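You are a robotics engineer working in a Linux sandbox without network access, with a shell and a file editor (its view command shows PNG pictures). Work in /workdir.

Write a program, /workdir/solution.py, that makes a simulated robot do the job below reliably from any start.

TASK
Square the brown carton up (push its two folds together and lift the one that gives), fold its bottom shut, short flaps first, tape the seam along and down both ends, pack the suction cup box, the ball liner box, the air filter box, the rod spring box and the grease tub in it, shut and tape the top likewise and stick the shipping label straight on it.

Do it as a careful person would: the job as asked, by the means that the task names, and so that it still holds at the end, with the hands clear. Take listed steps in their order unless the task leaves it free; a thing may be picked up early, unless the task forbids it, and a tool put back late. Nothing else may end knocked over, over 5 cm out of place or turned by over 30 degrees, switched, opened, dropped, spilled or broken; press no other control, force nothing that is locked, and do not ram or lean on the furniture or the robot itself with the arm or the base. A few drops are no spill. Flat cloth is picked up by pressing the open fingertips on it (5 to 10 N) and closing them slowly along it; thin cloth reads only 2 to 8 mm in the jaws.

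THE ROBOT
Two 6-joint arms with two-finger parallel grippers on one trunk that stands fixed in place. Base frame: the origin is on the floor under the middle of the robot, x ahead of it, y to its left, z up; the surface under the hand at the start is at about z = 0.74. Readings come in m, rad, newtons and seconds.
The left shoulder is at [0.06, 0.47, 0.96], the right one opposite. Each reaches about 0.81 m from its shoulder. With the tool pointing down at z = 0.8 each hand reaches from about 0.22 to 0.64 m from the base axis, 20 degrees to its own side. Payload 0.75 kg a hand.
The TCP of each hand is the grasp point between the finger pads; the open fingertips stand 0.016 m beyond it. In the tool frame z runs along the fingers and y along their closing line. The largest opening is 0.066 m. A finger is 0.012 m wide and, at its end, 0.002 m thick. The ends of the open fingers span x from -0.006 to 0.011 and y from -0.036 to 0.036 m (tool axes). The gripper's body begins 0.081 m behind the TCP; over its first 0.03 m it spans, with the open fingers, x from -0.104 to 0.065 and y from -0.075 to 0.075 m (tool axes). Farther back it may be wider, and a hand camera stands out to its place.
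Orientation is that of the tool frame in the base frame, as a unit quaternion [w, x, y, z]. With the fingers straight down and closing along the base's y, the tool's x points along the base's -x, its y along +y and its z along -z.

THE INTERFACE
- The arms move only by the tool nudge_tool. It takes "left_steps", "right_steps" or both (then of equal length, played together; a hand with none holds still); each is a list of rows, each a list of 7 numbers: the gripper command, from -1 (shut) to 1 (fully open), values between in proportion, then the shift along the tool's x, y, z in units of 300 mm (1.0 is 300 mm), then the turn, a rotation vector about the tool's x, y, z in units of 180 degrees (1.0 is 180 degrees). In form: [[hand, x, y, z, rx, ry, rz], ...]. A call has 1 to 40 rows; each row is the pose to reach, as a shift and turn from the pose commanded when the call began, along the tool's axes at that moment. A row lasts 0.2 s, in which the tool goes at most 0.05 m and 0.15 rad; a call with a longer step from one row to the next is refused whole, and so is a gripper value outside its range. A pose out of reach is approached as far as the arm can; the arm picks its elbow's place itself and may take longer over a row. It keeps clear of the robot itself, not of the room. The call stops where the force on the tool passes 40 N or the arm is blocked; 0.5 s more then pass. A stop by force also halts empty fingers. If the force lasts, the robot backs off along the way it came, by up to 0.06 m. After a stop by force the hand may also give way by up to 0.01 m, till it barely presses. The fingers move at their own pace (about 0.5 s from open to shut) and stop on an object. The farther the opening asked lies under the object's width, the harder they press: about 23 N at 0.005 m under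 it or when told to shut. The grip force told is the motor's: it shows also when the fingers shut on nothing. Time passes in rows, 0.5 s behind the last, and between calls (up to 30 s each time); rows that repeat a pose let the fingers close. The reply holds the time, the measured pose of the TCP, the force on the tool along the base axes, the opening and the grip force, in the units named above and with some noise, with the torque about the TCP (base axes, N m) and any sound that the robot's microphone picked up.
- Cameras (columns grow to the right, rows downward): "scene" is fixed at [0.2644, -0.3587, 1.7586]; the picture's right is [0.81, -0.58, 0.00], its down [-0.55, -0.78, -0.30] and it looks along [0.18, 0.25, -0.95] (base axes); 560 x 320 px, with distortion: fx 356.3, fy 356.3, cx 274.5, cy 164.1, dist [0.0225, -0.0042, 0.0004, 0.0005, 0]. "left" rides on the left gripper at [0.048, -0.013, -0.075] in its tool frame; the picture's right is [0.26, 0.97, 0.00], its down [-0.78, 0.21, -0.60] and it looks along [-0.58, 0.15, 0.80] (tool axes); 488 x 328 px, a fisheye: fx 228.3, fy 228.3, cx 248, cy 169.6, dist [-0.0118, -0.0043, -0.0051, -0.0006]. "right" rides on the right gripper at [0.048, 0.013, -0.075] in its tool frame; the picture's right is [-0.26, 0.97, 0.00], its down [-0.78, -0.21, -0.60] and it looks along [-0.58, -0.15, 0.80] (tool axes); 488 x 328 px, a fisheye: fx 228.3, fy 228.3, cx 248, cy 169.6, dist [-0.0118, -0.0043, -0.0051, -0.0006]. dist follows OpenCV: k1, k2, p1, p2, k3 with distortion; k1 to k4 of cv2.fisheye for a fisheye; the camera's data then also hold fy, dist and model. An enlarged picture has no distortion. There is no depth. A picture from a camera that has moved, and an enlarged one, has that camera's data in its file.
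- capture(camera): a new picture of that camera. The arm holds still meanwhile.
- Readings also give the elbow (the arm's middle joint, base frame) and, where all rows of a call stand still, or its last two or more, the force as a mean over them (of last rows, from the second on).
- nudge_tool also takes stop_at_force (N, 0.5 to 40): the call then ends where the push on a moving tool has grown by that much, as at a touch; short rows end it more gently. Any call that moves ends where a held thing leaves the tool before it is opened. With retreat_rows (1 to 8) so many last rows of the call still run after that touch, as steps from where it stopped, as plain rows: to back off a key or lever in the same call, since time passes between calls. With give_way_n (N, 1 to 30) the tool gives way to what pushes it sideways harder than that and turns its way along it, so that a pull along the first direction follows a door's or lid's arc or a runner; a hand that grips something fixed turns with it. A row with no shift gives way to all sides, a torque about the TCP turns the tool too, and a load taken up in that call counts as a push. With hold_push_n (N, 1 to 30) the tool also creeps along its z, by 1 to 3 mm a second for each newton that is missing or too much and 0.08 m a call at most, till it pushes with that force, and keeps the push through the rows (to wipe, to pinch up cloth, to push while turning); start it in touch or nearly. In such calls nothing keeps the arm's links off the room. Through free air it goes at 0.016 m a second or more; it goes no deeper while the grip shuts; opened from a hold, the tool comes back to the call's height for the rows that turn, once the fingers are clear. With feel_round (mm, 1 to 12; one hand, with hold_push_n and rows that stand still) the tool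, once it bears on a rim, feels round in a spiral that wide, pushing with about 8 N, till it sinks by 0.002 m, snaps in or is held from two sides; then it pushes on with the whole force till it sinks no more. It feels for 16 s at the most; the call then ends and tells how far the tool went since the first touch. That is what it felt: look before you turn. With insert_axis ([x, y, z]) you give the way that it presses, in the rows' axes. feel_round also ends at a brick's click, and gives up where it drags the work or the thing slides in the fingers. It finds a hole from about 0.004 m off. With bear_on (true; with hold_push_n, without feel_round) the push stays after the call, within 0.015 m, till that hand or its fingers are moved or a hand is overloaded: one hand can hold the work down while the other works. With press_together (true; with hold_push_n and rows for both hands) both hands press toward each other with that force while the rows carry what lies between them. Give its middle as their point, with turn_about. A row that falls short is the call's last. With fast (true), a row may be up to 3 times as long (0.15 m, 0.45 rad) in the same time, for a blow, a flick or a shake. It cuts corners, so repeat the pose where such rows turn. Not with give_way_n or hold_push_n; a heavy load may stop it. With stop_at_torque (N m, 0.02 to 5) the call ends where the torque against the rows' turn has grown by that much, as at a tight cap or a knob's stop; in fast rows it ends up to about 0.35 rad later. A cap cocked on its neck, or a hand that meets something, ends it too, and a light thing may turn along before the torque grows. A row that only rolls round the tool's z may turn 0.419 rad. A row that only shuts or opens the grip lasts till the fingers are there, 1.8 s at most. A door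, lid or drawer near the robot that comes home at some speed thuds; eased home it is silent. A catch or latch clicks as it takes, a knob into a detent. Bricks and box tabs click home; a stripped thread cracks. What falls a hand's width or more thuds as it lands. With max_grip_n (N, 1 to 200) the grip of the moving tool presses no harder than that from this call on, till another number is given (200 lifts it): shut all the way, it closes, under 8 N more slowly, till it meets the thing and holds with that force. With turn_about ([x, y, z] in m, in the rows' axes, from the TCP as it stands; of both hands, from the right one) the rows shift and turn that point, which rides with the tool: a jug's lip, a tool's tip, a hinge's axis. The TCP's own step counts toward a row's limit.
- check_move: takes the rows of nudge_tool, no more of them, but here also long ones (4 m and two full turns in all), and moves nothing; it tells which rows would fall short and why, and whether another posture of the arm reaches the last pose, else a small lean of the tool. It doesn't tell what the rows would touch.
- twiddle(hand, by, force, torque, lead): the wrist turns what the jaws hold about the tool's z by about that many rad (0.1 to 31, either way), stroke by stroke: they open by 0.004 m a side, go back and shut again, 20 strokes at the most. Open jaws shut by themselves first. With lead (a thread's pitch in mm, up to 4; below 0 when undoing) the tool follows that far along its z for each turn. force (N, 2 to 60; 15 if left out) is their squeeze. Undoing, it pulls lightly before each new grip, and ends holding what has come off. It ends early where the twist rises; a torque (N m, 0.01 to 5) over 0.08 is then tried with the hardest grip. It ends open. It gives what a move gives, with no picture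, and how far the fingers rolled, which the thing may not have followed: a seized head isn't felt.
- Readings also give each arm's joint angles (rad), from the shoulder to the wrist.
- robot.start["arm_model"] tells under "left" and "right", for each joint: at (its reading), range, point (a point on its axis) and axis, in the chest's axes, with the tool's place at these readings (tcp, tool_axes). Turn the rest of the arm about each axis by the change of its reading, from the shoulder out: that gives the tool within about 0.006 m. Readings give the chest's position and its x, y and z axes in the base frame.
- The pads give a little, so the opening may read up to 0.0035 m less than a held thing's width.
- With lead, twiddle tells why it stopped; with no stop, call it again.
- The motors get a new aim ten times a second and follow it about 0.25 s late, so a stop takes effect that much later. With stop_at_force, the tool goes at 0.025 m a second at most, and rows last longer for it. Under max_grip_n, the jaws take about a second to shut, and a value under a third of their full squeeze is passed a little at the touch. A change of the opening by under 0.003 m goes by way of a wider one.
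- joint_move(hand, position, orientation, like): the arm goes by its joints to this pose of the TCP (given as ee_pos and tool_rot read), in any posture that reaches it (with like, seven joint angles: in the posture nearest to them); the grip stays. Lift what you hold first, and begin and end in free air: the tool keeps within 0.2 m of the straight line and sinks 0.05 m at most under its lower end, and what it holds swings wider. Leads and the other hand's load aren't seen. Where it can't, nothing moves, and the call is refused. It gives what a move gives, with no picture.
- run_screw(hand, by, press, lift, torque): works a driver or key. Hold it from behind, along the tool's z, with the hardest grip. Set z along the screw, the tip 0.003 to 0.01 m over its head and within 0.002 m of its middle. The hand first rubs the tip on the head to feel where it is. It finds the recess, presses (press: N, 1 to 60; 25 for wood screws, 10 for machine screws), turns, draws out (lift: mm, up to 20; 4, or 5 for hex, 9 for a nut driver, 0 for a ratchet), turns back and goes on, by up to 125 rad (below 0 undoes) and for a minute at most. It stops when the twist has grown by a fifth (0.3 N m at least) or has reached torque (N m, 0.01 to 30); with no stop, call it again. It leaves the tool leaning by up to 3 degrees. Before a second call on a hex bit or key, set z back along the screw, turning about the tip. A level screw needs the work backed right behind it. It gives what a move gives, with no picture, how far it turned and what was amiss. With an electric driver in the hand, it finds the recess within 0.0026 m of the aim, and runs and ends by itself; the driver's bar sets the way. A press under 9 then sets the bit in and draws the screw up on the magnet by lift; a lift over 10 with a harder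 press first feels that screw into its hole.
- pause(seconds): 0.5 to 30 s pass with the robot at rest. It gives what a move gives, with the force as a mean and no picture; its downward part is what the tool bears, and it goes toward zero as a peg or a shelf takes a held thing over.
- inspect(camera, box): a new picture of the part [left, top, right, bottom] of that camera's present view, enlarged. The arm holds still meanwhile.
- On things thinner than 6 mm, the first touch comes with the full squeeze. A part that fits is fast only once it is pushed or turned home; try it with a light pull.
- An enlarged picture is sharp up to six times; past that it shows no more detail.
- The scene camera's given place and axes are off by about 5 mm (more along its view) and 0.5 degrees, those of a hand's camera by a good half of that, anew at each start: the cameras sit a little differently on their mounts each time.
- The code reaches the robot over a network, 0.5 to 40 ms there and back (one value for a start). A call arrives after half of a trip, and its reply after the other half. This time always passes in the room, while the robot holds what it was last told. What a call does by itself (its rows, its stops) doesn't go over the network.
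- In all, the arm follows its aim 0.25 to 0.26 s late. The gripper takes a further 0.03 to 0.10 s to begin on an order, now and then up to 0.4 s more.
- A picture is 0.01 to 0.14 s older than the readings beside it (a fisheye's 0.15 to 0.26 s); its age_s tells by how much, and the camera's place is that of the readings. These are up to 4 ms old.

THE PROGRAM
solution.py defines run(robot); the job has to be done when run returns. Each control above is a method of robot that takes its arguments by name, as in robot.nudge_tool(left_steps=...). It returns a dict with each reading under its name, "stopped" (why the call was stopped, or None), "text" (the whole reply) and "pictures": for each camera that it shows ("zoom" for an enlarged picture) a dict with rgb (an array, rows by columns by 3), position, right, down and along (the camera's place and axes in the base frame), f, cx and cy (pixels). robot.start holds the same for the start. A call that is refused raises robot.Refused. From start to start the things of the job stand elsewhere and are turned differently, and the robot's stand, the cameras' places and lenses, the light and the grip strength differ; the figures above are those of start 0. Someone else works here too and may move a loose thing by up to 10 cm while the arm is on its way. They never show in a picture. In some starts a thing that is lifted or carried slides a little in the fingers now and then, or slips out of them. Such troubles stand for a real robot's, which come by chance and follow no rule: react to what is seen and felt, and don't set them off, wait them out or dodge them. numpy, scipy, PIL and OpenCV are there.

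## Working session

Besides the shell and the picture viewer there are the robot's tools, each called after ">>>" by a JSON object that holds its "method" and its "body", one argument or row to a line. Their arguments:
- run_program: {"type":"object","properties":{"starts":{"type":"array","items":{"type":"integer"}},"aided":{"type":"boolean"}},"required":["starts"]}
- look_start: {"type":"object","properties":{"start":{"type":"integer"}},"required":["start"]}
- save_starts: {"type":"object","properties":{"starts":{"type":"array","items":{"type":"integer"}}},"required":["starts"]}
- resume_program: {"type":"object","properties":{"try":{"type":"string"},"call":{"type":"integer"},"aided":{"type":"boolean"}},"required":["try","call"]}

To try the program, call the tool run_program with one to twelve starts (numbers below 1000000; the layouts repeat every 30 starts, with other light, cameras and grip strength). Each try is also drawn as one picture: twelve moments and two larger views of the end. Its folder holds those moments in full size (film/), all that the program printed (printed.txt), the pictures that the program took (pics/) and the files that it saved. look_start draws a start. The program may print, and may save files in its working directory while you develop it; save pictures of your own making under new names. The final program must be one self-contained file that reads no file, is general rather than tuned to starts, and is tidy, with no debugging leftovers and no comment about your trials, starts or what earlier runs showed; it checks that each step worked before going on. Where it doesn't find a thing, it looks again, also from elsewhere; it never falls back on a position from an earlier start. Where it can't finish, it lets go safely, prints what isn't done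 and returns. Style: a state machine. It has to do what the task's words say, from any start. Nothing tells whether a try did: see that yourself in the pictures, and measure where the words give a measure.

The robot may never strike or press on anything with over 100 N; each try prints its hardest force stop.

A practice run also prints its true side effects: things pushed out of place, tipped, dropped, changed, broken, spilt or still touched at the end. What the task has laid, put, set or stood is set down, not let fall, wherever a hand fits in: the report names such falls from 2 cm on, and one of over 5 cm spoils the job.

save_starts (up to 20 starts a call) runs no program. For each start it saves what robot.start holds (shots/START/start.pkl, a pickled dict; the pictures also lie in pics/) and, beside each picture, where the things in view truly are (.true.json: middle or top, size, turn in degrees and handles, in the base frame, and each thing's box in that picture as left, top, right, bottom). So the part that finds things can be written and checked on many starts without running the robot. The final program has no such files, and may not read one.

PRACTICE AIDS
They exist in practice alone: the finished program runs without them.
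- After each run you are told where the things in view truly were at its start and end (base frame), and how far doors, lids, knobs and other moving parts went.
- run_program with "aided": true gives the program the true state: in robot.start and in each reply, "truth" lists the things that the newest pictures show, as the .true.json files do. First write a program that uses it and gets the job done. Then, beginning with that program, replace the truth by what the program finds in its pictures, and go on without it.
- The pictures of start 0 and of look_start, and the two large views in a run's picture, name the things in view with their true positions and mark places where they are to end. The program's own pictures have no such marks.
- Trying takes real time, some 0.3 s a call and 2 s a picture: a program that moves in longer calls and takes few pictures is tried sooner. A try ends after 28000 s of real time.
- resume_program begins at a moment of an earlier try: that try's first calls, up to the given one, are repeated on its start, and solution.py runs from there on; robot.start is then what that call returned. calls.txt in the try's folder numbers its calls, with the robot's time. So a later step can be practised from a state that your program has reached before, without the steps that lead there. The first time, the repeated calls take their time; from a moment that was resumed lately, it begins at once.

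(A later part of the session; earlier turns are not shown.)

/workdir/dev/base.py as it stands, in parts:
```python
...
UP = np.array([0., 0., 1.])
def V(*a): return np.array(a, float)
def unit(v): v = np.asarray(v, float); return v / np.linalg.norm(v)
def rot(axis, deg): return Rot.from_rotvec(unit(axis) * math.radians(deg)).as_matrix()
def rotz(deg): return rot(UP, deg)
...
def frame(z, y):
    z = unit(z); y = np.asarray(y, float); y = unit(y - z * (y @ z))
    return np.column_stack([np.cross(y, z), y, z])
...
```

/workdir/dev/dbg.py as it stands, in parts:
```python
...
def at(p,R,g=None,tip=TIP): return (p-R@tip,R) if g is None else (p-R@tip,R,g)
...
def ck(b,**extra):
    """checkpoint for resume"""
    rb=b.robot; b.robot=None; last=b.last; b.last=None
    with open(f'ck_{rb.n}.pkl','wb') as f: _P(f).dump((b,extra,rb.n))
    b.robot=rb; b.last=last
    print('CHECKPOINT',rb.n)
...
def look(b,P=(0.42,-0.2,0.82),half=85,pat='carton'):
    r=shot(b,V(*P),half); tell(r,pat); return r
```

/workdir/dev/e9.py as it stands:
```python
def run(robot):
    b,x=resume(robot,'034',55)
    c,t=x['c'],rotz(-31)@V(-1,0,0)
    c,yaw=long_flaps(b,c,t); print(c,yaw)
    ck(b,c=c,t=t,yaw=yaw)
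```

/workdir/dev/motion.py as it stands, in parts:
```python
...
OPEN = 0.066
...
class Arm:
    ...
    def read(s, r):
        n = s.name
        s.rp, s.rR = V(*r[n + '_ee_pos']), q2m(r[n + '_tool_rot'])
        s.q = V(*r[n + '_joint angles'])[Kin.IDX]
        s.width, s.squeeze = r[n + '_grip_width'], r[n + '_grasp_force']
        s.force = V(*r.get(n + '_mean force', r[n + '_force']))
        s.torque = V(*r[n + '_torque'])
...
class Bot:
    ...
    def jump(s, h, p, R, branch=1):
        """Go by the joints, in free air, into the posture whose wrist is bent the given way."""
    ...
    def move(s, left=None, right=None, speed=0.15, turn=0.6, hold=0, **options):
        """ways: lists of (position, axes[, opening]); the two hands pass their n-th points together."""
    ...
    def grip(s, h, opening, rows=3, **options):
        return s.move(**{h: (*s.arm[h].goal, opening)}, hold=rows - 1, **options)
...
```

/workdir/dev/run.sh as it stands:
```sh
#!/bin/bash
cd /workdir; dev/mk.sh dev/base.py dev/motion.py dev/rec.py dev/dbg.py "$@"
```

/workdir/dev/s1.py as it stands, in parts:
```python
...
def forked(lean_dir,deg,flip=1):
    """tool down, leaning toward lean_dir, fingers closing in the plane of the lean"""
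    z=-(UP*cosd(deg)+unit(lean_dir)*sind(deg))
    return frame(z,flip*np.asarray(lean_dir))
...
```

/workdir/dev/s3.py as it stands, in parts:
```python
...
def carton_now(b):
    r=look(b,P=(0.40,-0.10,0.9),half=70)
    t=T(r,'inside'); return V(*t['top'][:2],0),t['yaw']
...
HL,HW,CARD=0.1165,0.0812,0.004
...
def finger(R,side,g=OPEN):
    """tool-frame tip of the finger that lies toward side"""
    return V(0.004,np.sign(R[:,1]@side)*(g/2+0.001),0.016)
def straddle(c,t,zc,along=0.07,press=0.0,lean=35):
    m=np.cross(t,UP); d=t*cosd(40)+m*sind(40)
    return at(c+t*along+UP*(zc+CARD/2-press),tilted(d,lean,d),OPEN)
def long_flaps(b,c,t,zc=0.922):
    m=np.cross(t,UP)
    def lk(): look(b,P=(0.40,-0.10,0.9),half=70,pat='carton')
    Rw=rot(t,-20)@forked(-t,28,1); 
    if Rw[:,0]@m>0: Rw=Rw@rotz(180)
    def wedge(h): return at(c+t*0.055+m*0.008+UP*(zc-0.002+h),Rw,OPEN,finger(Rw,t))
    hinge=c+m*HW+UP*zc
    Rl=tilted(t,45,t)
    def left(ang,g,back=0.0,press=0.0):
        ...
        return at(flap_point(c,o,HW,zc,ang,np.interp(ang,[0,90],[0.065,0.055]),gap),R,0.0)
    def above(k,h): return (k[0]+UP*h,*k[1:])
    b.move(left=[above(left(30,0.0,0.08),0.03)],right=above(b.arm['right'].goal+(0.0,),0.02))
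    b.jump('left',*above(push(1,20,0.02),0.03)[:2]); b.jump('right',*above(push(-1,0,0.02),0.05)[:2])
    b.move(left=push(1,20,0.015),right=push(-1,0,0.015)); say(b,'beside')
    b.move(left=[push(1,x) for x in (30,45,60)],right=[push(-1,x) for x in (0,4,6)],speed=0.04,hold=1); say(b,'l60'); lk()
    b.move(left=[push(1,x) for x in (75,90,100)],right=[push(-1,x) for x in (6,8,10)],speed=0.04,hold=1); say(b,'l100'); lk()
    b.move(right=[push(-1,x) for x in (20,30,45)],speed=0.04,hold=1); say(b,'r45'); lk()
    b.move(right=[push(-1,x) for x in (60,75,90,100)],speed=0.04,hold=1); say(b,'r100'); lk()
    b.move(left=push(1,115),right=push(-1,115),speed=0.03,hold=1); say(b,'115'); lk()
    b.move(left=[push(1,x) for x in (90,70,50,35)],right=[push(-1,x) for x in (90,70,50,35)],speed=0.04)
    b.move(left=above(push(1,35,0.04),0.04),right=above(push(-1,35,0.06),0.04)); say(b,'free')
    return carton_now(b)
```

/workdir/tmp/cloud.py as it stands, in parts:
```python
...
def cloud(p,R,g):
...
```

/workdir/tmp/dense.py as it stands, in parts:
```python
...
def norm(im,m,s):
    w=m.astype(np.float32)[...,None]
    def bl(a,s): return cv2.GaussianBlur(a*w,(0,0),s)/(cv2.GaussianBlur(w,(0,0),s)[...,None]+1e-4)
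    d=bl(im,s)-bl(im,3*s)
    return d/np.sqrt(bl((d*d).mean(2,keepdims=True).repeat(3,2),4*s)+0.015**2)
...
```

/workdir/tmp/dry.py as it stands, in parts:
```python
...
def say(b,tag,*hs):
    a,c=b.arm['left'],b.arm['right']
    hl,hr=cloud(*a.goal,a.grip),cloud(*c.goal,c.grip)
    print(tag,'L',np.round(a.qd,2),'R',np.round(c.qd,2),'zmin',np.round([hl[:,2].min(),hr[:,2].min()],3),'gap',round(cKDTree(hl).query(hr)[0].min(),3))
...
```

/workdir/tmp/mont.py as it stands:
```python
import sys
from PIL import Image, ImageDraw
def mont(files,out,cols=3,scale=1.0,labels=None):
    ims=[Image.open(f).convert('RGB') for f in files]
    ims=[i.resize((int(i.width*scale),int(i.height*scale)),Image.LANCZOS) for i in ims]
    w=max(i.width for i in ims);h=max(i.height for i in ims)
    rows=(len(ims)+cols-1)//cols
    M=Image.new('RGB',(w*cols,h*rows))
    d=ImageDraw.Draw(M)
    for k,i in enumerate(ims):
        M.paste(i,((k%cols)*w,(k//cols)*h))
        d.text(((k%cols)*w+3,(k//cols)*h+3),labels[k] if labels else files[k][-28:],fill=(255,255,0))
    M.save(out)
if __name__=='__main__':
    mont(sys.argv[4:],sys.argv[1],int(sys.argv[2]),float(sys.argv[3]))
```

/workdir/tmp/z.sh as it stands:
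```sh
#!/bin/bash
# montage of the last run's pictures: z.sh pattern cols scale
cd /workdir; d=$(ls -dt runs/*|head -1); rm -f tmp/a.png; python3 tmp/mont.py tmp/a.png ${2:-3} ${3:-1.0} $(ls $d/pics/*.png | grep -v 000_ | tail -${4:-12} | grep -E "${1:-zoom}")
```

```bash
cd /workdir; cat runs/038_start9/printed.txt | head -24; tmp/z.sh "zoom" 4 0.7 12
```

```text
#60 wedge l p [0.363 0.018 0.976] err [-0.3 -0.9  0. ] [-0.1  0.2  0.2] F [-3.  4.  0.] w 0.04 
#60 wedge r p [ 0.392 -0.077  0.915] err [-1.3  2.2  5.6] [ 0.6 -0.3  0.1] F [-0.  1.  5.] w 0.066 
#61 pinch l p [0.363 0.017 0.976] err [-0.4 -1.4  0.2] [-0.2  0.2  0.1] F [-3.  5. -0.] w 0.0025 
[ 0.04  0.04 -0.04]
#62 left20 l p [0.356 0.003 0.974] err [1.4 0.6 5.6] [-1.  -0.   0.4] F [-1.  6.  2.] w 0.0027 
[-0.44  0.17 -0.03]
    c [0.367, -0.17, 0.871] y-31.0 t90; c back bottom flap 16; c back top flap 0; c back wall 92; c front bottom flap -0; c left bottom flap 97; c left wall 88; c right bottom flap 96; c right wall 88
#64 left40 l p [ 0.348 -0.01   0.967] err [1.9 0.8 7.3] [-1.3 -0.3  0.6] F [-1.  6.  3.] w 0.0027 
[-0.36  0.24 -0.03]
    c [0.367, -0.17, 0.871] y-31.0 t90; c back bottom flap 36; c back top flap 0; c back wall 92; c front bottom flap -0; c left bottom flap 97; c left wall 88; c right bottom flap 96; c right wall 88
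#66 left52 l p [ 0.343 -0.018  0.959] err [1.4 0.3 7.6] [-0.9 -0.4  0.2] F [-1.  7.  3.] w 0.0027 
[-0.32  0.2  -0.06]
    c [0.367, -0.17, 0.871] y-31.0 t90; c back bottom flap 49; c back top flap 0; c back wall 92; c front bottom flap -0; c left bottom flap 97; c left wall 88; c right bottom flap 97; c right wall 88
#68 back l p [ 0.35  -0.006  0.97 ] err [ 0.7 -1.1  3.2] [-0.1 -0.4 -0.2] F [ 2. -8.  1.] w 0.0025 
[0.16 0.08 0.02]
#70 let go l p [0.286 0.    1.015] err [-0.4 -0.1 -2.8] [0.4 0.1 0. ] F [ 0. -1. -4.] w 0.0395 
#70 let go r p [ 0.393 -0.077  0.913] err [-0.9  1.9  3.8] [ 0.7 -0.2 -0.1] F [-1.  1.  4.] w 0.066 
    c [0.367, -0.17, 0.871] y-31.0 t90; c back bottom flap 22; c back top flap 0; c back wall 92; c front bottom flap -0; c left bottom flap 98; c left wall 88; c right bottom flap 97; c right wall 88
#72 out l p [0.286 0.    1.016] err [-0.5 -0.  -1.9] [0.4 0.2 0.1] F [ 1. -0. -2.] w 0.0395 
#72 out r p [ 0.44  -0.109  1.016] err [-2.1 -0.5  0.6] [ 0.  -0.1  0.2] F [-8. -5. -1.] w 0.066 
    c [0.372, -0.174, 0.871] y-31.0 t90; c back bottom flap 22; c back wall 92; c front bottom flap -0; c left bottom flap 78; c left top flap -0; c left wall 88; c right bottom flap 88; c right wall 88
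#78 beside l p [ 0.441 -0.024  1.004] err [1.5 0.7 2.5] [-0.  -0.   0.2] F [ 1. -1.  4.] w 0.0 
#78 beside r p [ 0.349 -0.193  1.   ] err [ 0.6 -0.2 -0.9] [-0.1  0.1 -0.1] F [ 1. -1.  2.] w 0.0 
#79 l60 l p [ 0.446 -0.045  0.981] err [28.9 18.1 11.9] [-0.9 -1.4  3.1] F [4. 6. 6.] w 0.0 
```

View /workdir/tmp/a.png

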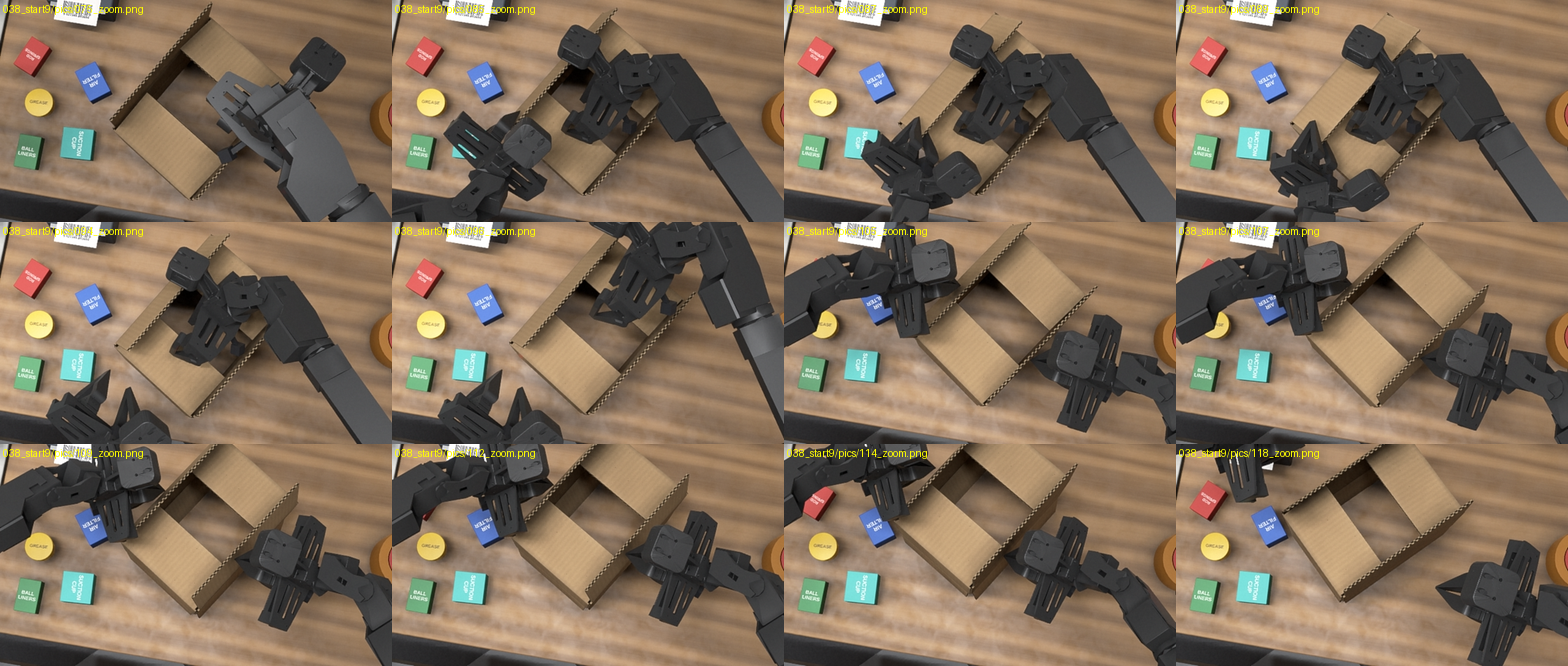

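```bash
cd /workdir
cat tmp/cloud.py; cat > tmp/t.py <<'E'
import sys; sys.path.insert(0,'/workdir/tmp')
exec(open('/workdir/dev/base.py').read())
from cloud import cloud
def cosd(x): return math.cos(math.radians(x))
def sind(x): return math.sin(math.radians(x))
t=V(-1,0,0); m=np.cross(t,UP)
def tilted(lean_dir,deg,xdir):
    z=-(UP*math.cos(math.radians(deg))+unit(lean_dir)*math.sin(math.radians(deg)))
    return frame(z,np.cross(z,xdir))
for lam,tt,rr,xd in ((45,0.085,0.04,1),(55,0.097,0.052,1),(55,0.105,0.055,1),(60,0.11,0.06,1),(65,0.11,0.06,1),(55,0.105,0.055,-1)):
    Rl=tilted(t,lam,t*xd); out=[]
    for ang in (45,55,60,65,70,75,80):
        Q=rot(t,-ang); tip=m*0.0812+Q@(t*tt+UP*rr); R=Q@Rl; p=tip-R@V(0.004,0,0.016)
        P=cloud(p,R,0.003); k=(np.abs(P@t)<0.121)&(np.abs(P@m)<0.085)
        # distance to the standing other flap
        d=np.c_[np.maximum(0,np.abs(P@t)-0.117),np.maximum(0,np.abs(P@m+0.0812)-0.002),np.maximum(0,np.abs(P[:,2]-0.04)-0.04)]
        out.append((round(P[k,2].min()*1000+2),round(np.linalg.norm(d,axis=1).min()*1000)))
    print(lam,tt,rr,xd,out)
E
python tmp/t.py
```

```text
import numpy as np
def _box(x,y,z,d=6):
    ax=[np.linspace(a,b,max(2,int(abs(b-a)/d)+1)) for a,b in (x,y,z)]
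    P=np.stack(np.meshgrid(*ax,indexing='ij'),-1)
    m=np.ones(P.shape[:3],bool); m[1:-1,1:-1,1:-1]=False
    return P[m]
_BODY=np.vstack([_box((-19,19),(-75,75),(-72,-100)),_box((19,62),(-26,26),(-70,-92)),_box((-115,-60),(-25,25),(-92,-140)),_box((-60,-19),(-15,15),(-85,-115)),
   _box((-30,30),(-32,32),(-100,-230))])
def cloud(p,R,g):
    F=[]
    for s in np.linspace(0,1,12):
        for x in np.linspace(-20*s,8+21*s,5):
            for y in (6*s,2+22*s):
                for k in (1,-1): F.append((x,k*(g*500+y),16-61*s))
    for k in (1,-1): F+=list(_box((-20,29),(k*(g*500+6),k*(g*500+24)),(-45,-72)))
    return p+np.vstack([_BODY,F])/1000@R.T
45 0.085 0.04 1 [(26, 27), (19, 2), (15, 0), (10, 0), (5, 0), (1, 0), (-7, 0)]
55 0.097 0.052 1 [(33, 40), (25, 18), (21, 17), (16, 17), (11, 17), (6, 20), (0, 23)]
55 0.105 0.055 1 [(36, 45), (27, 26), (23, 25), (18, 25), (14, 26), (9, 28), (3, 31)]
60 0.11 0.06 1 [(39, 57), (31, 42), (26, 41), (21, 41), (17, 41), (12, 43), (6, 46)]
65 0.11 0.06 1 [(38, 64), (30, 51), (26, 50), (21, 50), (16, 50), (11, 52), (6, 54)]
55 0.105 0.055 -1 [(36, 44), (27, 33), (23, 30), (18, 28), (14, 27), (9, 26), (3, 26)]
```

```bash
cd /workdir; python - <<'E'
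s=open('dev/s3.py').read()
i=s.index('def long_flaps')
s=s[:i]+'''def above(k,h): return (k[0]+UP*h,*k[1:])
def long_flaps(b,c,t,zc=0.922):
    m=np.cross(t,UP)
    def lk(): look(b,P=(0.40,-0.10,0.9),half=70,pat='carton')
    Rw=rot(t,-20)@forked(-t,28,1); 
    if Rw[:,0]@m>0: Rw=Rw@rotz(180)
    def wedge(h): return at(c+t*0.055+m*0.008+UP*(zc-0.002+h),Rw,OPEN,finger(Rw,t))
    Rl=tilted(t,57,t)
    def left(side,ang,g,back=0.0,press=0.0):
        Q=rot(t,-ang*side)
        return at(c+m*side*HW+UP*(zc-press)+Q@(t*(0.095+back)+UP*(0.05+back*0.3)),Q@Rl,g)
    Rv=tilted(-m,10,t)
    def tips(y,h,g): return at(c-t*0.03+m*y+UP*(zc+0.002+h),Rv,g)
    p,R,g=wedge(0.13); b.jump('right',p,R)
    p,R,g=left(1,0,0.04,0.07); b.jump('left',p+UP*0.02,R)
    b.move(right=wedge(0.04),left=left(1,0,0.04,0.05),speed=0.08)
    b.move(right=wedge(-0.010),left=left(1,0,0.04),speed=0.04,hold=1); say(b,'wedge')
    b.grip('left',0,4); say(b,'pinch','left'); print(b.arm['left'].torque)
    b.move(left=[left(1,x,0,0,0.004) for x in (0,10,20,30,40,52)],speed=0.04,turn=0.4,hold=1); say(b,f'left','left'); print(b.arm['left'].torque); lk()
    p,R,g=wedge(-0.01); way=unit(UP*0.88-t*0.47)
    b.move(right=[(p+way*0.035,R)],left=left(1,55,0,0,0.004),speed=0.04); b.move(right=[(p+way*0.12,R)]); say(b,'out'); lk()
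    b.move(left=[left(1,x,0,0,0.004) for x in (60,70,78)],right=tips(0.028,0.09,0.0),speed=0.1,turn=0.4,hold=1); say(b,'78'); lk()
    b.move(right=tips(0.028,0.025,0.0)); b.move(right=tips(0.028,0.003,0.0),speed=0.03,hold=1); say(b,'onto'); lk()
    b.move(left=left(1,78,0.012),hold=2); b.move(left=left(1,78,0.012,0.05),speed=0.05); say(b,'let go'); lk()
    b.move(right=tips(0.028,-0.012,0.0),speed=0.03,hold=1); say(b,'flat'); lk()
    b.move(left=[left(1,40,0.04,0.06),left(-1,0,0.04,0.06)]); b.move(left=left(-1,0,0.04),speed=0.05,hold=1); b.grip('left',0,4); say(b,'pinch2'); 
    b.move(left=[left(-1,x,0,0,0.004) for x in (0,10,20,30,40,50,60,72)],speed=0.04,turn=0.4,hold=1); say(b,f'right72'); print(b.arm['left'].torque); lk()
    b.move(right=[tips(0.028,0.04,0.0),tips(0,0.045,OPEN),tips(0,0.035,OPEN)],speed=0.05,hold=1); say(b,'up'); lk()
    b.move(right=tips(0,0.004,OPEN),speed=0.03,hold=1); say(b,'both'); lk()
    b.move(left=left(-1,75,0.012),hold=2); b.move(left=left(-1,75,0.012,0.05),speed=0.05); say(b,'let go'); lk()
    b.move(right=tips(0,-0.02,OPEN),speed=0.03,hold=2); say(b,'flat'); lk()
    ck(b,c=c,t=t)
    p,R,g=straddle(c,t,zc,press=-0.04)
    b.move(left=[above(left(-1,40,0.012,0.07),0.03),(p+t*0.04,R,g),straddle(c,t,zc,press=-0.015)],speed=0.1,hold=1)
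    b.move(left=straddle(c,t,zc,press=0.02),speed=0.03,hold=1); say(b,'straddle'); lk()
    b.move(right=[tips(0,0.04,OPEN),tips(-0.15,0.10,OPEN)]); say(b,'held'); b.robot.capture(camera='left')
    return carton_now(b)
'''
open('dev/s3.py','w').write(s)
E
dev/run.sh dev/s1.py dev/s2.py dev/s3.py dev/e9.py; python tmp/dry.py 2>&1 | grep -v '^\[' | tail -22
```

```text
built
pinch L [ 1.18  0.23  1.85 -1.28  0.55  1.62] R [ 0.65  0.53  1.43  0.65  1.15 -0.73] zmin [0.969 0.878] gap 0.084
left L [ 1.4   0.61  1.48 -1.38  1.21  1.02] R [ 0.65  0.53  1.43  0.65  1.15 -0.73] zmin [0.911 0.878] gap 0.05
out L [ 1.41  0.63  1.47 -1.39  1.23  0.99] R [ 0.55  0.54  1.06  0.59  1.5  -0.6 ] zmin [0.906 0.984] gap 0.118
78 L [ 1.45  0.81  1.36 -1.53  1.42  0.77] R [0.76 0.54 0.89 0.05 1.54 1.3 ] zmin [0.862 1.014] gap 0.145
onto L [ 1.45  0.81  1.36 -1.53  1.42  0.77] R [0.76 0.55 1.18 0.05 1.25 1.29] zmin [0.862 0.927] gap 0.104
let go L [ 1.54  0.75  1.46 -1.48  1.5   0.81] R [0.76 0.55 1.18 0.05 1.25 1.29] zmin [0.87  0.927] gap 0.133
flat L [ 1.54  0.75  1.46 -1.48  1.5   0.81] R [0.76 0.56 1.21 0.05 1.21 1.28] zmin [0.87  0.912] gap 0.126
pinch2 L [ 1.44  0.58  1.28 -1.05  0.86  1.46] R [0.76 0.56 1.21 0.05 1.21 1.28] zmin [0.969 0.912] gap 0.094
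Traceback (most recent call last):
  File "/workdir/tmp/dry.py", line 24, in <module>
    G['run'](Fake())
    ~~~~~~~~^^^^^^^^
  File "solution.py", line 442, in run
    c,yaw=long_flaps(b,c,t); print(c,yaw)
          ~~~~~~~~~~^^^^^^^
  File "solution.py", line 428, in long_flaps
    b.move(left=[left(-1,x,0,0,0.004) for x in (0,10,20,30,40,50,60,72)],speed=0.04,turn=0.4,hold=1); say(b,f'right72'); print(b.arm['left'].torque); lk()
    ~~~~~~^^^^^^^^^^^^^^^^^^^^^^^^^^^^^^^^^^^^^^^^^^^^^^^^^^^^^^^^^^^^^^^^^^^^^^^^^^^^^^^^^^^^^^^^^^
  File "solution.py", line 203, in move
    a.stick = kept; raise Trouble(f'{h} hand cannot reach {p}, {q2}')
                    ^^^^^^^^^^^^^^^^^^^^^^^^^^^^^^^^^^^^^^^^^^^^^^^^^
<run_path>.Trouble: left hand cannot reach [ 0.2902 -0.0788  0.9645], [ 1.2714  0.3962  1.7684  1.1073 -0.3315 -0.1374]
```

```bash
cd /workdir; python - <<'E'
s=open('dev/s3.py').read()
s=s.replace("Rl=tilted(t,57,t)","Rl=tilted(t,57,-t)")
s=s.replace("m=np.cross(t,UP); d=t*cosd(40)+m*sind(40)\n    return at(c+t*along+UP*(zc+CARD/2-press),tilted(d,lean,d),OPEN)","return at(c+t*along+UP*(zc+CARD/2-press),tilted(t,lean,-t),OPEN)")
s=s.replace("along=0.07,press=0.0,lean=35","along=0.07,press=0.0,lean=30")
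open('dev/s3.py','w').write(s)
E
dev/run.sh dev/s1.py dev/s2.py dev/s3.py dev/e9.py; python tmp/dry.py 2>&1 | grep -v '^\[' | tail -22
```

```text
built
78 L [ 1.44  0.79  1.41 -1.54  1.42 -2.34] R [0.76 0.54 0.89 0.05 1.54 1.3 ] zmin [0.861 1.014] gap 0.145
onto L [ 1.44  0.79  1.41 -1.54  1.42 -2.34] R [0.76 0.55 1.18 0.05 1.25 1.29] zmin [0.861 0.927] gap 0.104
let go L [ 1.55  0.73  1.51 -1.48  1.5  -2.3 ] R [0.76 0.55 1.18 0.05 1.25 1.29] zmin [0.868 0.927] gap 0.133
flat L [ 1.55  0.73  1.51 -1.48  1.5  -2.3 ] R [0.76 0.56 1.21 0.05 1.21 1.28] zmin [0.868 0.912] gap 0.126
pinch2 L [ 1.45  0.58  1.31 -1.07  0.85 -1.65] R [0.76 0.56 1.21 0.05 1.21 1.28] zmin [0.931 0.912] gap 0.094
right72 L [ 1.2   0.49  1.95 -2.99  0.7   1.2 ] R [0.76 0.56 1.21 0.05 1.21 1.28] zmin [0.871 0.912] gap 0.087
up L [ 1.2   0.49  1.95 -2.99  0.7   1.2 ] R [0.74 0.43 1.27 0.05 1.28 1.27] zmin [0.871 0.953] gap 0.118
both L [ 1.2   0.49  1.95 -2.99  0.7   1.2 ] R [0.74 0.45 1.34 0.05 1.19 1.27] zmin [0.871 0.922] gap 0.097
Traceback (most recent call last):
  File "/workdir/tmp/dry.py", line 24, in <module>
    G['run'](Fake())
    ~~~~~~~~^^^^^^^^
  File "solution.py", line 441, in run
    c,yaw=long_flaps(b,c,t); print(c,yaw)
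          ~~~~~~~~~~^^^^^^^
  File "solution.py", line 430, in long_flaps
    b.move(left=left(-1,75,0.012),hold=2); b.move(left=left(-1,75,0.012,0.05),speed=0.05); say(b,'let go'); lk()
    ~~~~~~^^^^^^^^^^^^^^^^^^^^^^^^^^^^^^^
  File "solution.py", line 203, in move
    a.stick = kept; raise Trouble(f'{h} hand cannot reach {p}, {q2}')
                    ^^^^^^^^^^^^^^^^^^^^^^^^^^^^^^^^^^^^^^^^^^^^^^^^^
<run_path>.Trouble: left hand cannot reach [ 0.2929 -0.0658  0.9363], [ 1.191   0.4972  1.9521  0.1318 -0.7409 -1.8767]
```

```bash
cd /workdir; python - <<'E'
s=open('dev/s3.py').read()
s=s.replace("p,R,g=left(1,0,0.04,0.07); b.jump('left',p+UP*0.02,R)","p,R,g=left(1,0,0.04,0.07); b.jump('left',V(0.28,0.15,1.08),R,-1); b.move(left=(p+UP*0.02,R))")
open('dev/s3.py','w').write(s)
E
dev/run.sh dev/s1.py dev/s2.py dev/s3.py dev/e9.py; python tmp/dry.py 2>&1 | grep -v '^\[' | tail -22
```

```text
built
pinch L [ 1.18  0.23  1.87  1.82 -0.54  1.67] R [ 0.65  0.53  1.43  0.65  1.15 -0.73] zmin [0.931 0.878] gap 0.084
left L [ 1.4   0.59  1.52  1.76 -1.2   1.05] R [ 0.65  0.53  1.43  0.65  1.15 -0.73] zmin [0.904 0.878] gap 0.05
out L [ 1.41  0.62  1.51  1.74 -1.23  1.02] R [ 0.55  0.54  1.06  0.59  1.5  -0.6 ] zmin [0.902 0.984] gap 0.118
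78 L [ 1.44  0.79  1.41  1.6  -1.42  0.8 ] R [0.76 0.54 0.89 0.05 1.54 1.3 ] zmin [0.861 1.014] gap 0.145
onto L [ 1.44  0.79  1.41  1.6  -1.42  0.8 ] R [0.76 0.55 1.18 0.05 1.25 1.29] zmin [0.861 0.927] gap 0.104
let go L [ 1.55  0.73  1.51  1.66 -1.5   0.84] R [0.76 0.55 1.18 0.05 1.25 1.29] zmin [0.868 0.927] gap 0.133
flat L [ 1.55  0.73  1.51  1.66 -1.5   0.84] R [0.76 0.56 1.21 0.05 1.21 1.28] zmin [0.868 0.912] gap 0.126
pinch2 L [ 1.45  0.58  1.31  2.07 -0.85  1.49] R [0.76 0.56 1.21 0.05 1.21 1.28] zmin [0.931 0.912] gap 0.094
Traceback (most recent call last):
  File "/workdir/tmp/dry.py", line 24, in <module>
    G['run'](Fake())
    ~~~~~~~~^^^^^^^^
  File "solution.py", line 441, in run
    c,yaw=long_flaps(b,c,t); print(c,yaw)
          ~~~~~~~~~~^^^^^^^
  File "solution.py", line 427, in long_flaps
    b.move(left=[left(-1,x,0,0,0.004) for x in (0,10,20,30,40,50,60,72)],speed=0.04,turn=0.4,hold=1); say(b,f'right72'); print(b.arm['left'].torque); lk()
    ~~~~~~^^^^^^^^^^^^^^^^^^^^^^^^^^^^^^^^^^^^^^^^^^^^^^^^^^^^^^^^^^^^^^^^^^^^^^^^^^^^^^^^^^^^^^^^^^
  File "solution.py", line 203, in move
    a.stick = kept; raise Trouble(f'{h} hand cannot reach {p}, {q2}')
                    ^^^^^^^^^^^^^^^^^^^^^^^^^^^^^^^^^^^^^^^^^^^^^^^^^
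<run_path>.Trouble: left hand cannot reach [ 0.2842 -0.0803  0.9594], [ 1.2862  0.4049  1.7741 -2.0463  0.3489 -0.1157]
```

```bash
cd /workdir; python - <<'E'
s=open('dev/s3.py').read()
s=s.replace("Rl=tilted(t,57,-t)","Rl=tilted(t,57,t)").replace("tilted(t,lean,-t),OPEN)","tilted(t,lean,t),OPEN)").replace("press=0.0,lean=30","press=0.0,lean=45")
s=s.replace("b.move(left=[above(left(-1,40,0.012,0.07),0.03),(p+t*0.04,R,g),","b.move(left=[above(left(-1,x,0.012,0.07),0.03) for x in (60,45,30,15)]+[(p+t*0.04,R,g),")
open('dev/s3.py','w').write(s)
E
dev/run.sh dev/s1.py dev/s2.py dev/s3.py dev/e9.py; python tmp/dry.py 2>&1 | grep -v '^\[' | tail -22
```

```text
built
wedge L [ 1.18  0.23  1.85  1.86 -0.55 -1.52] R [ 0.65  0.53  1.43  0.65  1.15 -0.73] zmin [0.969 0.878] gap 0.068
pinch L [ 1.18  0.23  1.85  1.86 -0.55 -1.52] R [ 0.65  0.53  1.43  0.65  1.15 -0.73] zmin [0.969 0.878] gap 0.084
left L [ 1.4   0.61  1.48  1.77 -1.21 -2.12] R [ 0.65  0.53  1.43  0.65  1.15 -0.73] zmin [0.911 0.878] gap 0.05
out L [ 1.41  0.63  1.47  1.75 -1.23 -2.15] R [ 0.55  0.54  1.06  0.59  1.5  -0.6 ] zmin [0.906 0.984] gap 0.118
78 L [ 1.45  0.81  1.36  1.61 -1.42 -2.37] R [0.76 0.54 0.89 0.05 1.54 1.3 ] zmin [0.862 1.014] gap 0.145
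onto L [ 1.45  0.81  1.36  1.61 -1.42 -2.37] R [0.76 0.55 1.18 0.05 1.25 1.29] zmin [0.862 0.927] gap 0.104
let go L [ 1.54  0.75  1.46  1.66 -1.5  -2.33] R [0.76 0.55 1.18 0.05 1.25 1.29] zmin [0.87  0.927] gap 0.133
flat L [ 1.54  0.75  1.46  1.66 -1.5  -2.33] R [0.76 0.56 1.21 0.05 1.21 1.28] zmin [0.87  0.912] gap 0.126
pinch2 L [ 1.44  0.58  1.28  2.09 -0.86 -1.68] R [0.76 0.56 1.21 0.05 1.21 1.28] zmin [0.969 0.912] gap 0.094
right72 L [ 1.18  0.48  1.95  0.13 -0.69  1.22] R [0.76 0.56 1.21 0.05 1.21 1.28] zmin [0.873 0.912] gap 0.088
up L [ 1.18  0.48  1.95  0.13 -0.69  1.22] R [0.74 0.43 1.27 0.05 1.28 1.27] zmin [0.873 0.953] gap 0.118
both L [ 1.18  0.48  1.95  0.13 -0.69  1.22] R [0.74 0.45 1.34 0.05 1.19 1.27] zmin [0.873 0.922] gap 0.097
let go L [ 1.22  0.38  2.15  0.16 -0.83  1.26] R [0.74 0.45 1.34 0.05 1.19 1.27] zmin [0.876 0.922] gap 0.131
flat L [ 1.22  0.38  2.15  0.16 -0.83  1.26] R [0.74 0.47 1.39 0.06 1.12 1.26] zmin [0.876 0.898] gap 0.122
straddle L [ 1.25  0.55  1.45  2.31 -0.67 -1.89] R [0.74 0.47 1.39 0.06 1.12 1.26] zmin [0.901 0.898] gap 0.059
held L [ 1.25  0.55  1.45  2.31 -0.67 -1.89] R [ 0.61 -0.08  1.74  0.07  1.32  1.14] zmin [0.901 1.018] gap 0.108
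```

>>> {"method": "resume_program", "body": {
  "try": "034_start9",
  "call": 55,
  "aided": true
}}

```text
start 9: the program ran to its end; ended at 142 s after 43 calls; force stops 0; side effects: kit carton back bottom is still touched; kit carton front bottom is still touched; picture: runs/039_start9/film.png
truly, at the start (base frame, m): suction cup box middle [0.324, 0.103, 0.76], turned -176.0 degrees; brown carton inside top [0.365, -0.095, 0.823], turned -90.0 degrees; ball liner box middle [0.295, 0.19, 0.755], turned -90.0 degrees; air filter box middle [0.44, 0.096, 0.76], turned 127.0 degrees; rod spring box middle [0.471, 0.218, 0.754], turned 67.0 degrees; grease tub middle [0.386, 0.185, 0.759], turned -86.0 degrees; shipping label middle [0.59, 0.14, 0.815], turned -90.0 degrees; brown carton front bottom flap middle [0.319, -0.095, 0.742], turned to 0.0 degrees (shut 90.0, open 0.0); brown carton left bottom flap middle [0.323, -0.06, 0.748], turned to 0.0 degrees (shut 90.0, open 0.0); brown carton back bottom flap middle [0.319, -0.255, 0.751], turned to 0.0 degrees (shut 90.0, open 0.0); brown carton left wall middle [0.41, -0.06, 0.748], turned to 2.0 degrees (shut 90.0, open 0.0); brown carton back wall middle [0.41, -0.255, 0.751], turned to 178.0 degrees (shut 90.0, open 0.0); brown carton left top flap middle [0.497, -0.06, 0.748], turned to 0.0 degrees (shut 90.0, open 0.0); brown carton front top flap middle [0.501, -0.095, 0.742], turned to 0.0 degrees (shut 90.0, open 0.0); brown carton back top flap middle [0.501, -0.255, 0.751], turned to 0.0 degrees (shut 90.0, open 0.0); folded teal t-shirt middle [0.386, 0.41, 0.791], turned -90.0 degrees
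truly, at the end (base frame, m): brown carton middle [0.354, -0.174, 0.871], turned -40.0 degrees; suction cup box middle [0.324, 0.103, 0.76], turned -176.0 degrees; brown carton inside top [0.406, -0.111, 0.916], turned -40.0 degrees; ball liner box middle [0.295, 0.19, 0.755], turned -90.0 degrees; air filter box middle [0.44, 0.096, 0.76], turned 127.0 degrees; rod spring box middle [0.471, 0.218, 0.754], turned 67.0 degrees; grease tub middle [0.386, 0.185, 0.759], turned -86.0 degrees; shipping label middle [0.59, 0.14, 0.815], turned -90.0 degrees; brown carton left bottom flap middle [0.346, -0.06, 0.918], turned to 90.0 degrees (shut 90.0, open 0.0); brown carton left wall middle [0.314, -0.035, 0.871], turned to 92.0 degrees (shut 90.0, open 0.0); brown carton back bottom flap middle [0.428, -0.076, 0.922], turned to 90.3 degrees (shut 90.0, open 0.0); brown carton front bottom flap middle [0.38, -0.143, 0.922], turned to 90.0 degrees (shut 90.0, open 0.0); brown carton back wall middle [0.454, -0.045, 0.871], turned to 88.0 degrees (shut 90.0, open 0.0); brown carton right bottom flap middle [0.461, -0.16, 0.918], turned to 90.0 degrees (shut 90.0, open 0.0); brown carton left top flap middle [0.314, -0.035, 0.784], turned to -0.0 degrees (shut 90.0, open 0.0); brown carton front top flap middle [0.354, -0.173, 0.78], turned to 1.2 degrees (shut 90.0, open 0.0)
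truly, parts that move: brown carton front bottom flap turns from 90 (shut) to 0 (open) degrees: 0 at the start, -1.5 to 90.3 on the way, 90 at the end; brown carton left bottom flap turns from 90 (shut) to 0 (open) degrees: 0 at the start, 0 to 97.2 on the way, 90 at the end; brown carton back bottom flap turns from 90 (shut) to 0 (open) degrees: 0 at the start, -0.8 to 90.3 on the way, 90.3 at the end; brown carton left wall turns from 90 (shut) to 0 (open) degrees: 2 at the start, 2 to 92.2 on the way, 92 at the end; brown carton back wall turns from 90 (shut) to 0 (open) degrees: 178 at the start, 87.9 to 178 on the way, 88 at the end; brown carton left top flap turns from 90 (shut) to 0 (open) degrees: 0 at the start, 0 to 0 on the way, -0 at the end; brown carton front top flap turns from 90 (shut) to 0 (open) degrees: 0 at the start, 0 to 1.2 on the way, 1.2 at the end; brown carton back top flap turns from 90 (shut) to 0 (open) degrees: 0 at the start, 0 to 2.4 on the way, 0.1 at the end
tom flap 90; c right wall 92
#84 up l p [ 0.294 -0.066  0.944] err [-5.1 -2.8  6.9] [-0.7 -0.9 -0.9] F [-1. -1.  4.] w 0.0025 
#84 up r p [ 0.429 -0.117  0.973] err [-1.   2.2 -1.8] [-0.1  0.1  0.1] F [5. 6. 2.] w 0.0657 
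    c [0.355, -0.175, 0.871] y-39.0 t90; c back bottom flap 53; c back wall 88; c front bottom flap 72; c left bottom flap 89; c left top flap -0; c left wall 92; c right bottom flap 89; c right wall 92
#86 both l p [ 0.297 -0.064  0.939] err [-2.9 -0.5  1.3] [-0.5  0.4 -0.1] F [-0. -2.  1.] w 0.0035 
#86 both r p [ 0.432 -0.115  0.959] err [ 1.8  3.5 14.9] [ 1.6 -1.5 -0.1] F [ 2.  3. 15.] w 0.0657 
    c [0.356, -0.174, 0.871] y-39.0 t90; c back bottom flap 54; c back wall 88; c front bottom flap 78; c left bottom flap 89; c left top flap -0; c left wall 92; c right bottom flap 89; c right wall 92
#89 let go l p [ 0.265 -0.025  0.941] err [ 0.1 -0.8 -1.1] [ 0.1 -0.1  0.1] F [ 2. -4. -4.] w 0.0116 
#89 let go r p [ 0.43  -0.115  0.954] err [-0.2  3.8 10. ] [ 1.5 -1.1  0.1] F [1. 2. 7.] w 0.0655 
    c [0.354, -0.174, 0.871] y-40.0 t90; c back bottom flap 59; c back wall 88; c front bottom flap 83; c left bottom flap 89; c left top flap -0; c left wall 92; c right bottom flap 90; c right wall 92
#91 flat l p [ 0.265 -0.025  0.941] err [-0.  -0.5 -1.1] [ 0.1 -0.1  0.1] F [ 2. -4. -3.] w 0.0116 
#91 flat r p [ 0.433 -0.111  0.946] err [ 3.1  7.6 26. ] [ 2.7 -2.2 -0. ] F [ 1.  3. 23.] w 0.0657 
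    c [0.357, -0.17, 0.871] y-40.0 t90; c back bottom flap 67; c back wall 88; c front bottom flap 90; c left bottom flap 90; c left top flap -0; c left wall 92; c right bottom flap 90; c right wall 92
CHECKPOINT 92
#94 straddle l p [ 0.342 -0.064  0.945] err [ 7.6 -4.9 27.2] [-2.  -2.2 -0.4] F [-0. -1. 15.] w 0.0657 
#94 straddle r p [ 0.433 -0.112  0.946] err [ 3.   7.4 25.9] [ 2.7 -2.4 -0. ] F [ 0.  2. 22.] w 0.0649 
    c [0.357, -0.17, 0.871] y-40.0 t90; c back bottom flap 90; c back wall 88; c front bottom flap 90; c left bottom flap 90; c left top flap -0; c left wall 92; c right bottom flap 90; c right wall 92
#96 held l p [ 0.34  -0.065  0.946] err [ 5.8 -6.1 27.5] [-2.2 -2.2 -0.6] F [-0.  1. 15.] w 0.0657 
#96 held r p [ 0.354 -0.246  1.041] err [1.2 1.3 0.9] [ 0.1 -0.1 -0.1] F [4. 3. 2.] w 0.0657 
    c [0.354, -0.174, 0.871] y-40.0 t90; c back bottom flap 90; c back top flap 0; c back wall 88; c front bottom flap 90; c left bottom flap 90; c left top flap -0; c left wall 92; c right bottom flap 90
[ 0.406 -0.111  0.   ] -40.0
CHECKPOINT 98
```

```bash
cd /workdir; head -c 3800 runs/039_start9/printed.txt | sed 's/; c [a-z]* wall [0-9]*//g; s/; c [a-z]* top flap -\?[01]\b//g; s/bottom flap//g'; tmp/z.sh "zoom" 4 0.7 12
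```

```text
#62 wedge l p [0.351 0.026 0.983] err [-1.8  0.3 -1.4] [-0.1  0.1  0.2] F [-2.  5. -0.] w 0.04 
#62 wedge r p [ 0.394 -0.078  0.915] err [0.4 1.3 5.3] [ 0.6 -0.2 -0.3] F [-0.  1.  5.] w 0.066 
#63 pinch l p [0.351 0.024 0.983] err [-1.9 -1.1 -0.8] [-0.1  0.2  0. ] F [-3.  4. -0.] w 0.0025 
[-0.11 -0.02 -0.02]
#64 left l p [ 0.329 -0.016  0.963] err [1.2 1.  6.6] [-1.2 -0.2  0.1] F [-1.  5.  4.] w 0.0027 
[-0.26  0.35  0.09]
    c [0.365, -0.169, 0.871] y-32.0 t90; c back  50; c front  -0; c left  97; c right  98
#67 out l p [ 0.329 -0.018  0.962] err [2.6 0.4 8.6] [-1.3 -0.5  0.4] F [1. 3. 3.] w 0.0034 
#67 out r p [ 0.44  -0.109  1.016] err [-1.5 -0.1  0.8] [ 0.4 -0.2 -0.1] F [-7. -4. -2.] w 0.066 
    c [0.383, -0.172, 0.879] y-27.0 t90; c back  50; c front  -2; c left  85; c right  89
#69 78 l p [ 0.323 -0.027  0.939] err [1.8 0.1 8.3] [-1.5 -0.7  0.3] F [-1.  5.  4.] w 0.0027 
#69 78 r p [ 0.445 -0.097  1.031] err [ 0.7 -1.7  0.9] [ 0.2 -0.  -0.2] F [-7. -6. -4.] w 0.0 
    c [0.375, -0.171, 0.877] y-30.0 t90; c back  76; c front  -1; c left  88; c right  89
#72 onto l p [ 0.323 -0.026  0.936] err [1.8 0.8 4.9] [-0.3 -0.5  0.3] F [0. 6. 3.] w 0.0026 
#72 onto r p [ 0.446 -0.094  0.95 ] err [1.4 0.4 6.9] [ 0.5 -0.5  0. ] F [2. 1. 9.] w 0.0 
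    c [0.371, -0.168, 0.871] y-30.0 t90; c back  80; c front  -1; c left  89; c right  90
#75 let go l p [ 0.271 -0.014  0.937] err [ 0.1 -0.3 -1.1] [0.2 0.  0.1] F [ 1. -8. -3.] w 0.0116 
#75 let go r p [ 0.445 -0.094  0.949] err [1.1 0.8 5.9] [ 0.6 -0.5  0. ] F [ 1. -1.  6.] w 0.0 
    c [0.371, -0.169, 0.871] y-30.0 t90; c back  81; c front  -1; c left  89; c right  90
#77 flat l p [ 0.271 -0.013  0.937] err [-0.1  0.3 -0.7] [ 0.2 -0.   0.3] F [-0. -6. -4.] w 0.0116 
#77 flat r p [ 0.446 -0.093  0.938] err [ 1.5  1.8 10.6] [ 1.  -0.8 -0. ] F [-0.  0.  9.] w 0.0 
    c [0.372, -0.167, 0.871] y-30.0 t90; c back  90; c front  -1; c left  90; c right  90
#81 pinch2 l p [ 0.27  -0.114  0.986] err [ 0.6 -0.4  1.9] [-0.3  0.   0.1] F [-2.  8.  0.] w 0.0024 
#81 pinch2 r p [ 0.446 -0.093  0.938] err [ 1.9  2.2 10.5] [ 1.1 -0.9 -0. ] F [ 1.  1. 10.] w 0.0 
#82 right72 l p [ 0.295 -0.066  0.945] err [-4.5 -2.8  7.6] [-0.6 -1.2 -0.9] F [ 0. -3.  5.] w 0.0026 
#82 right72 r p [ 0.443 -0.088  0.938] err [-1.6  6.7 10.7] [ 1.3 -0.9  0.6] F [0. 2. 9.] w 0.0 
[ 0.17 -0.18 -0.31]
    c [0.358, -0.174, 0.871] y-39.0 t90; c back  90; c front  71; c left  90; c right  90
#84 up l p [ 0.294 -0.066  0.944] err [-5.1 -2.8  6.9] [-0.7 -0.9 -0.9] F [-1. -1.  4.] w 0.0025 
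#84 up r p [ 0.429 -0.117  0.973] err [-1.   2.2 -1.8] [-0.1  0.1  0.1] F [5. 6. 2.] w 0.0657 
    c [0.355, -0.175, 0.871] y-39.0 t90; c back  53; c front  72; c left  89; c right  89
#86 both l p [ 0.297 -0.064  0.939] err [-2.9 -0.5  1.3] [-0.5  0.4 -0.1] F [-0. -2.  1.] w 0.0035 
#86 both r p [ 0.432 -0.115  0.959] err [ 1.8  3.5 14.9] [ 1.6 -1.5 -0.1] F [
```

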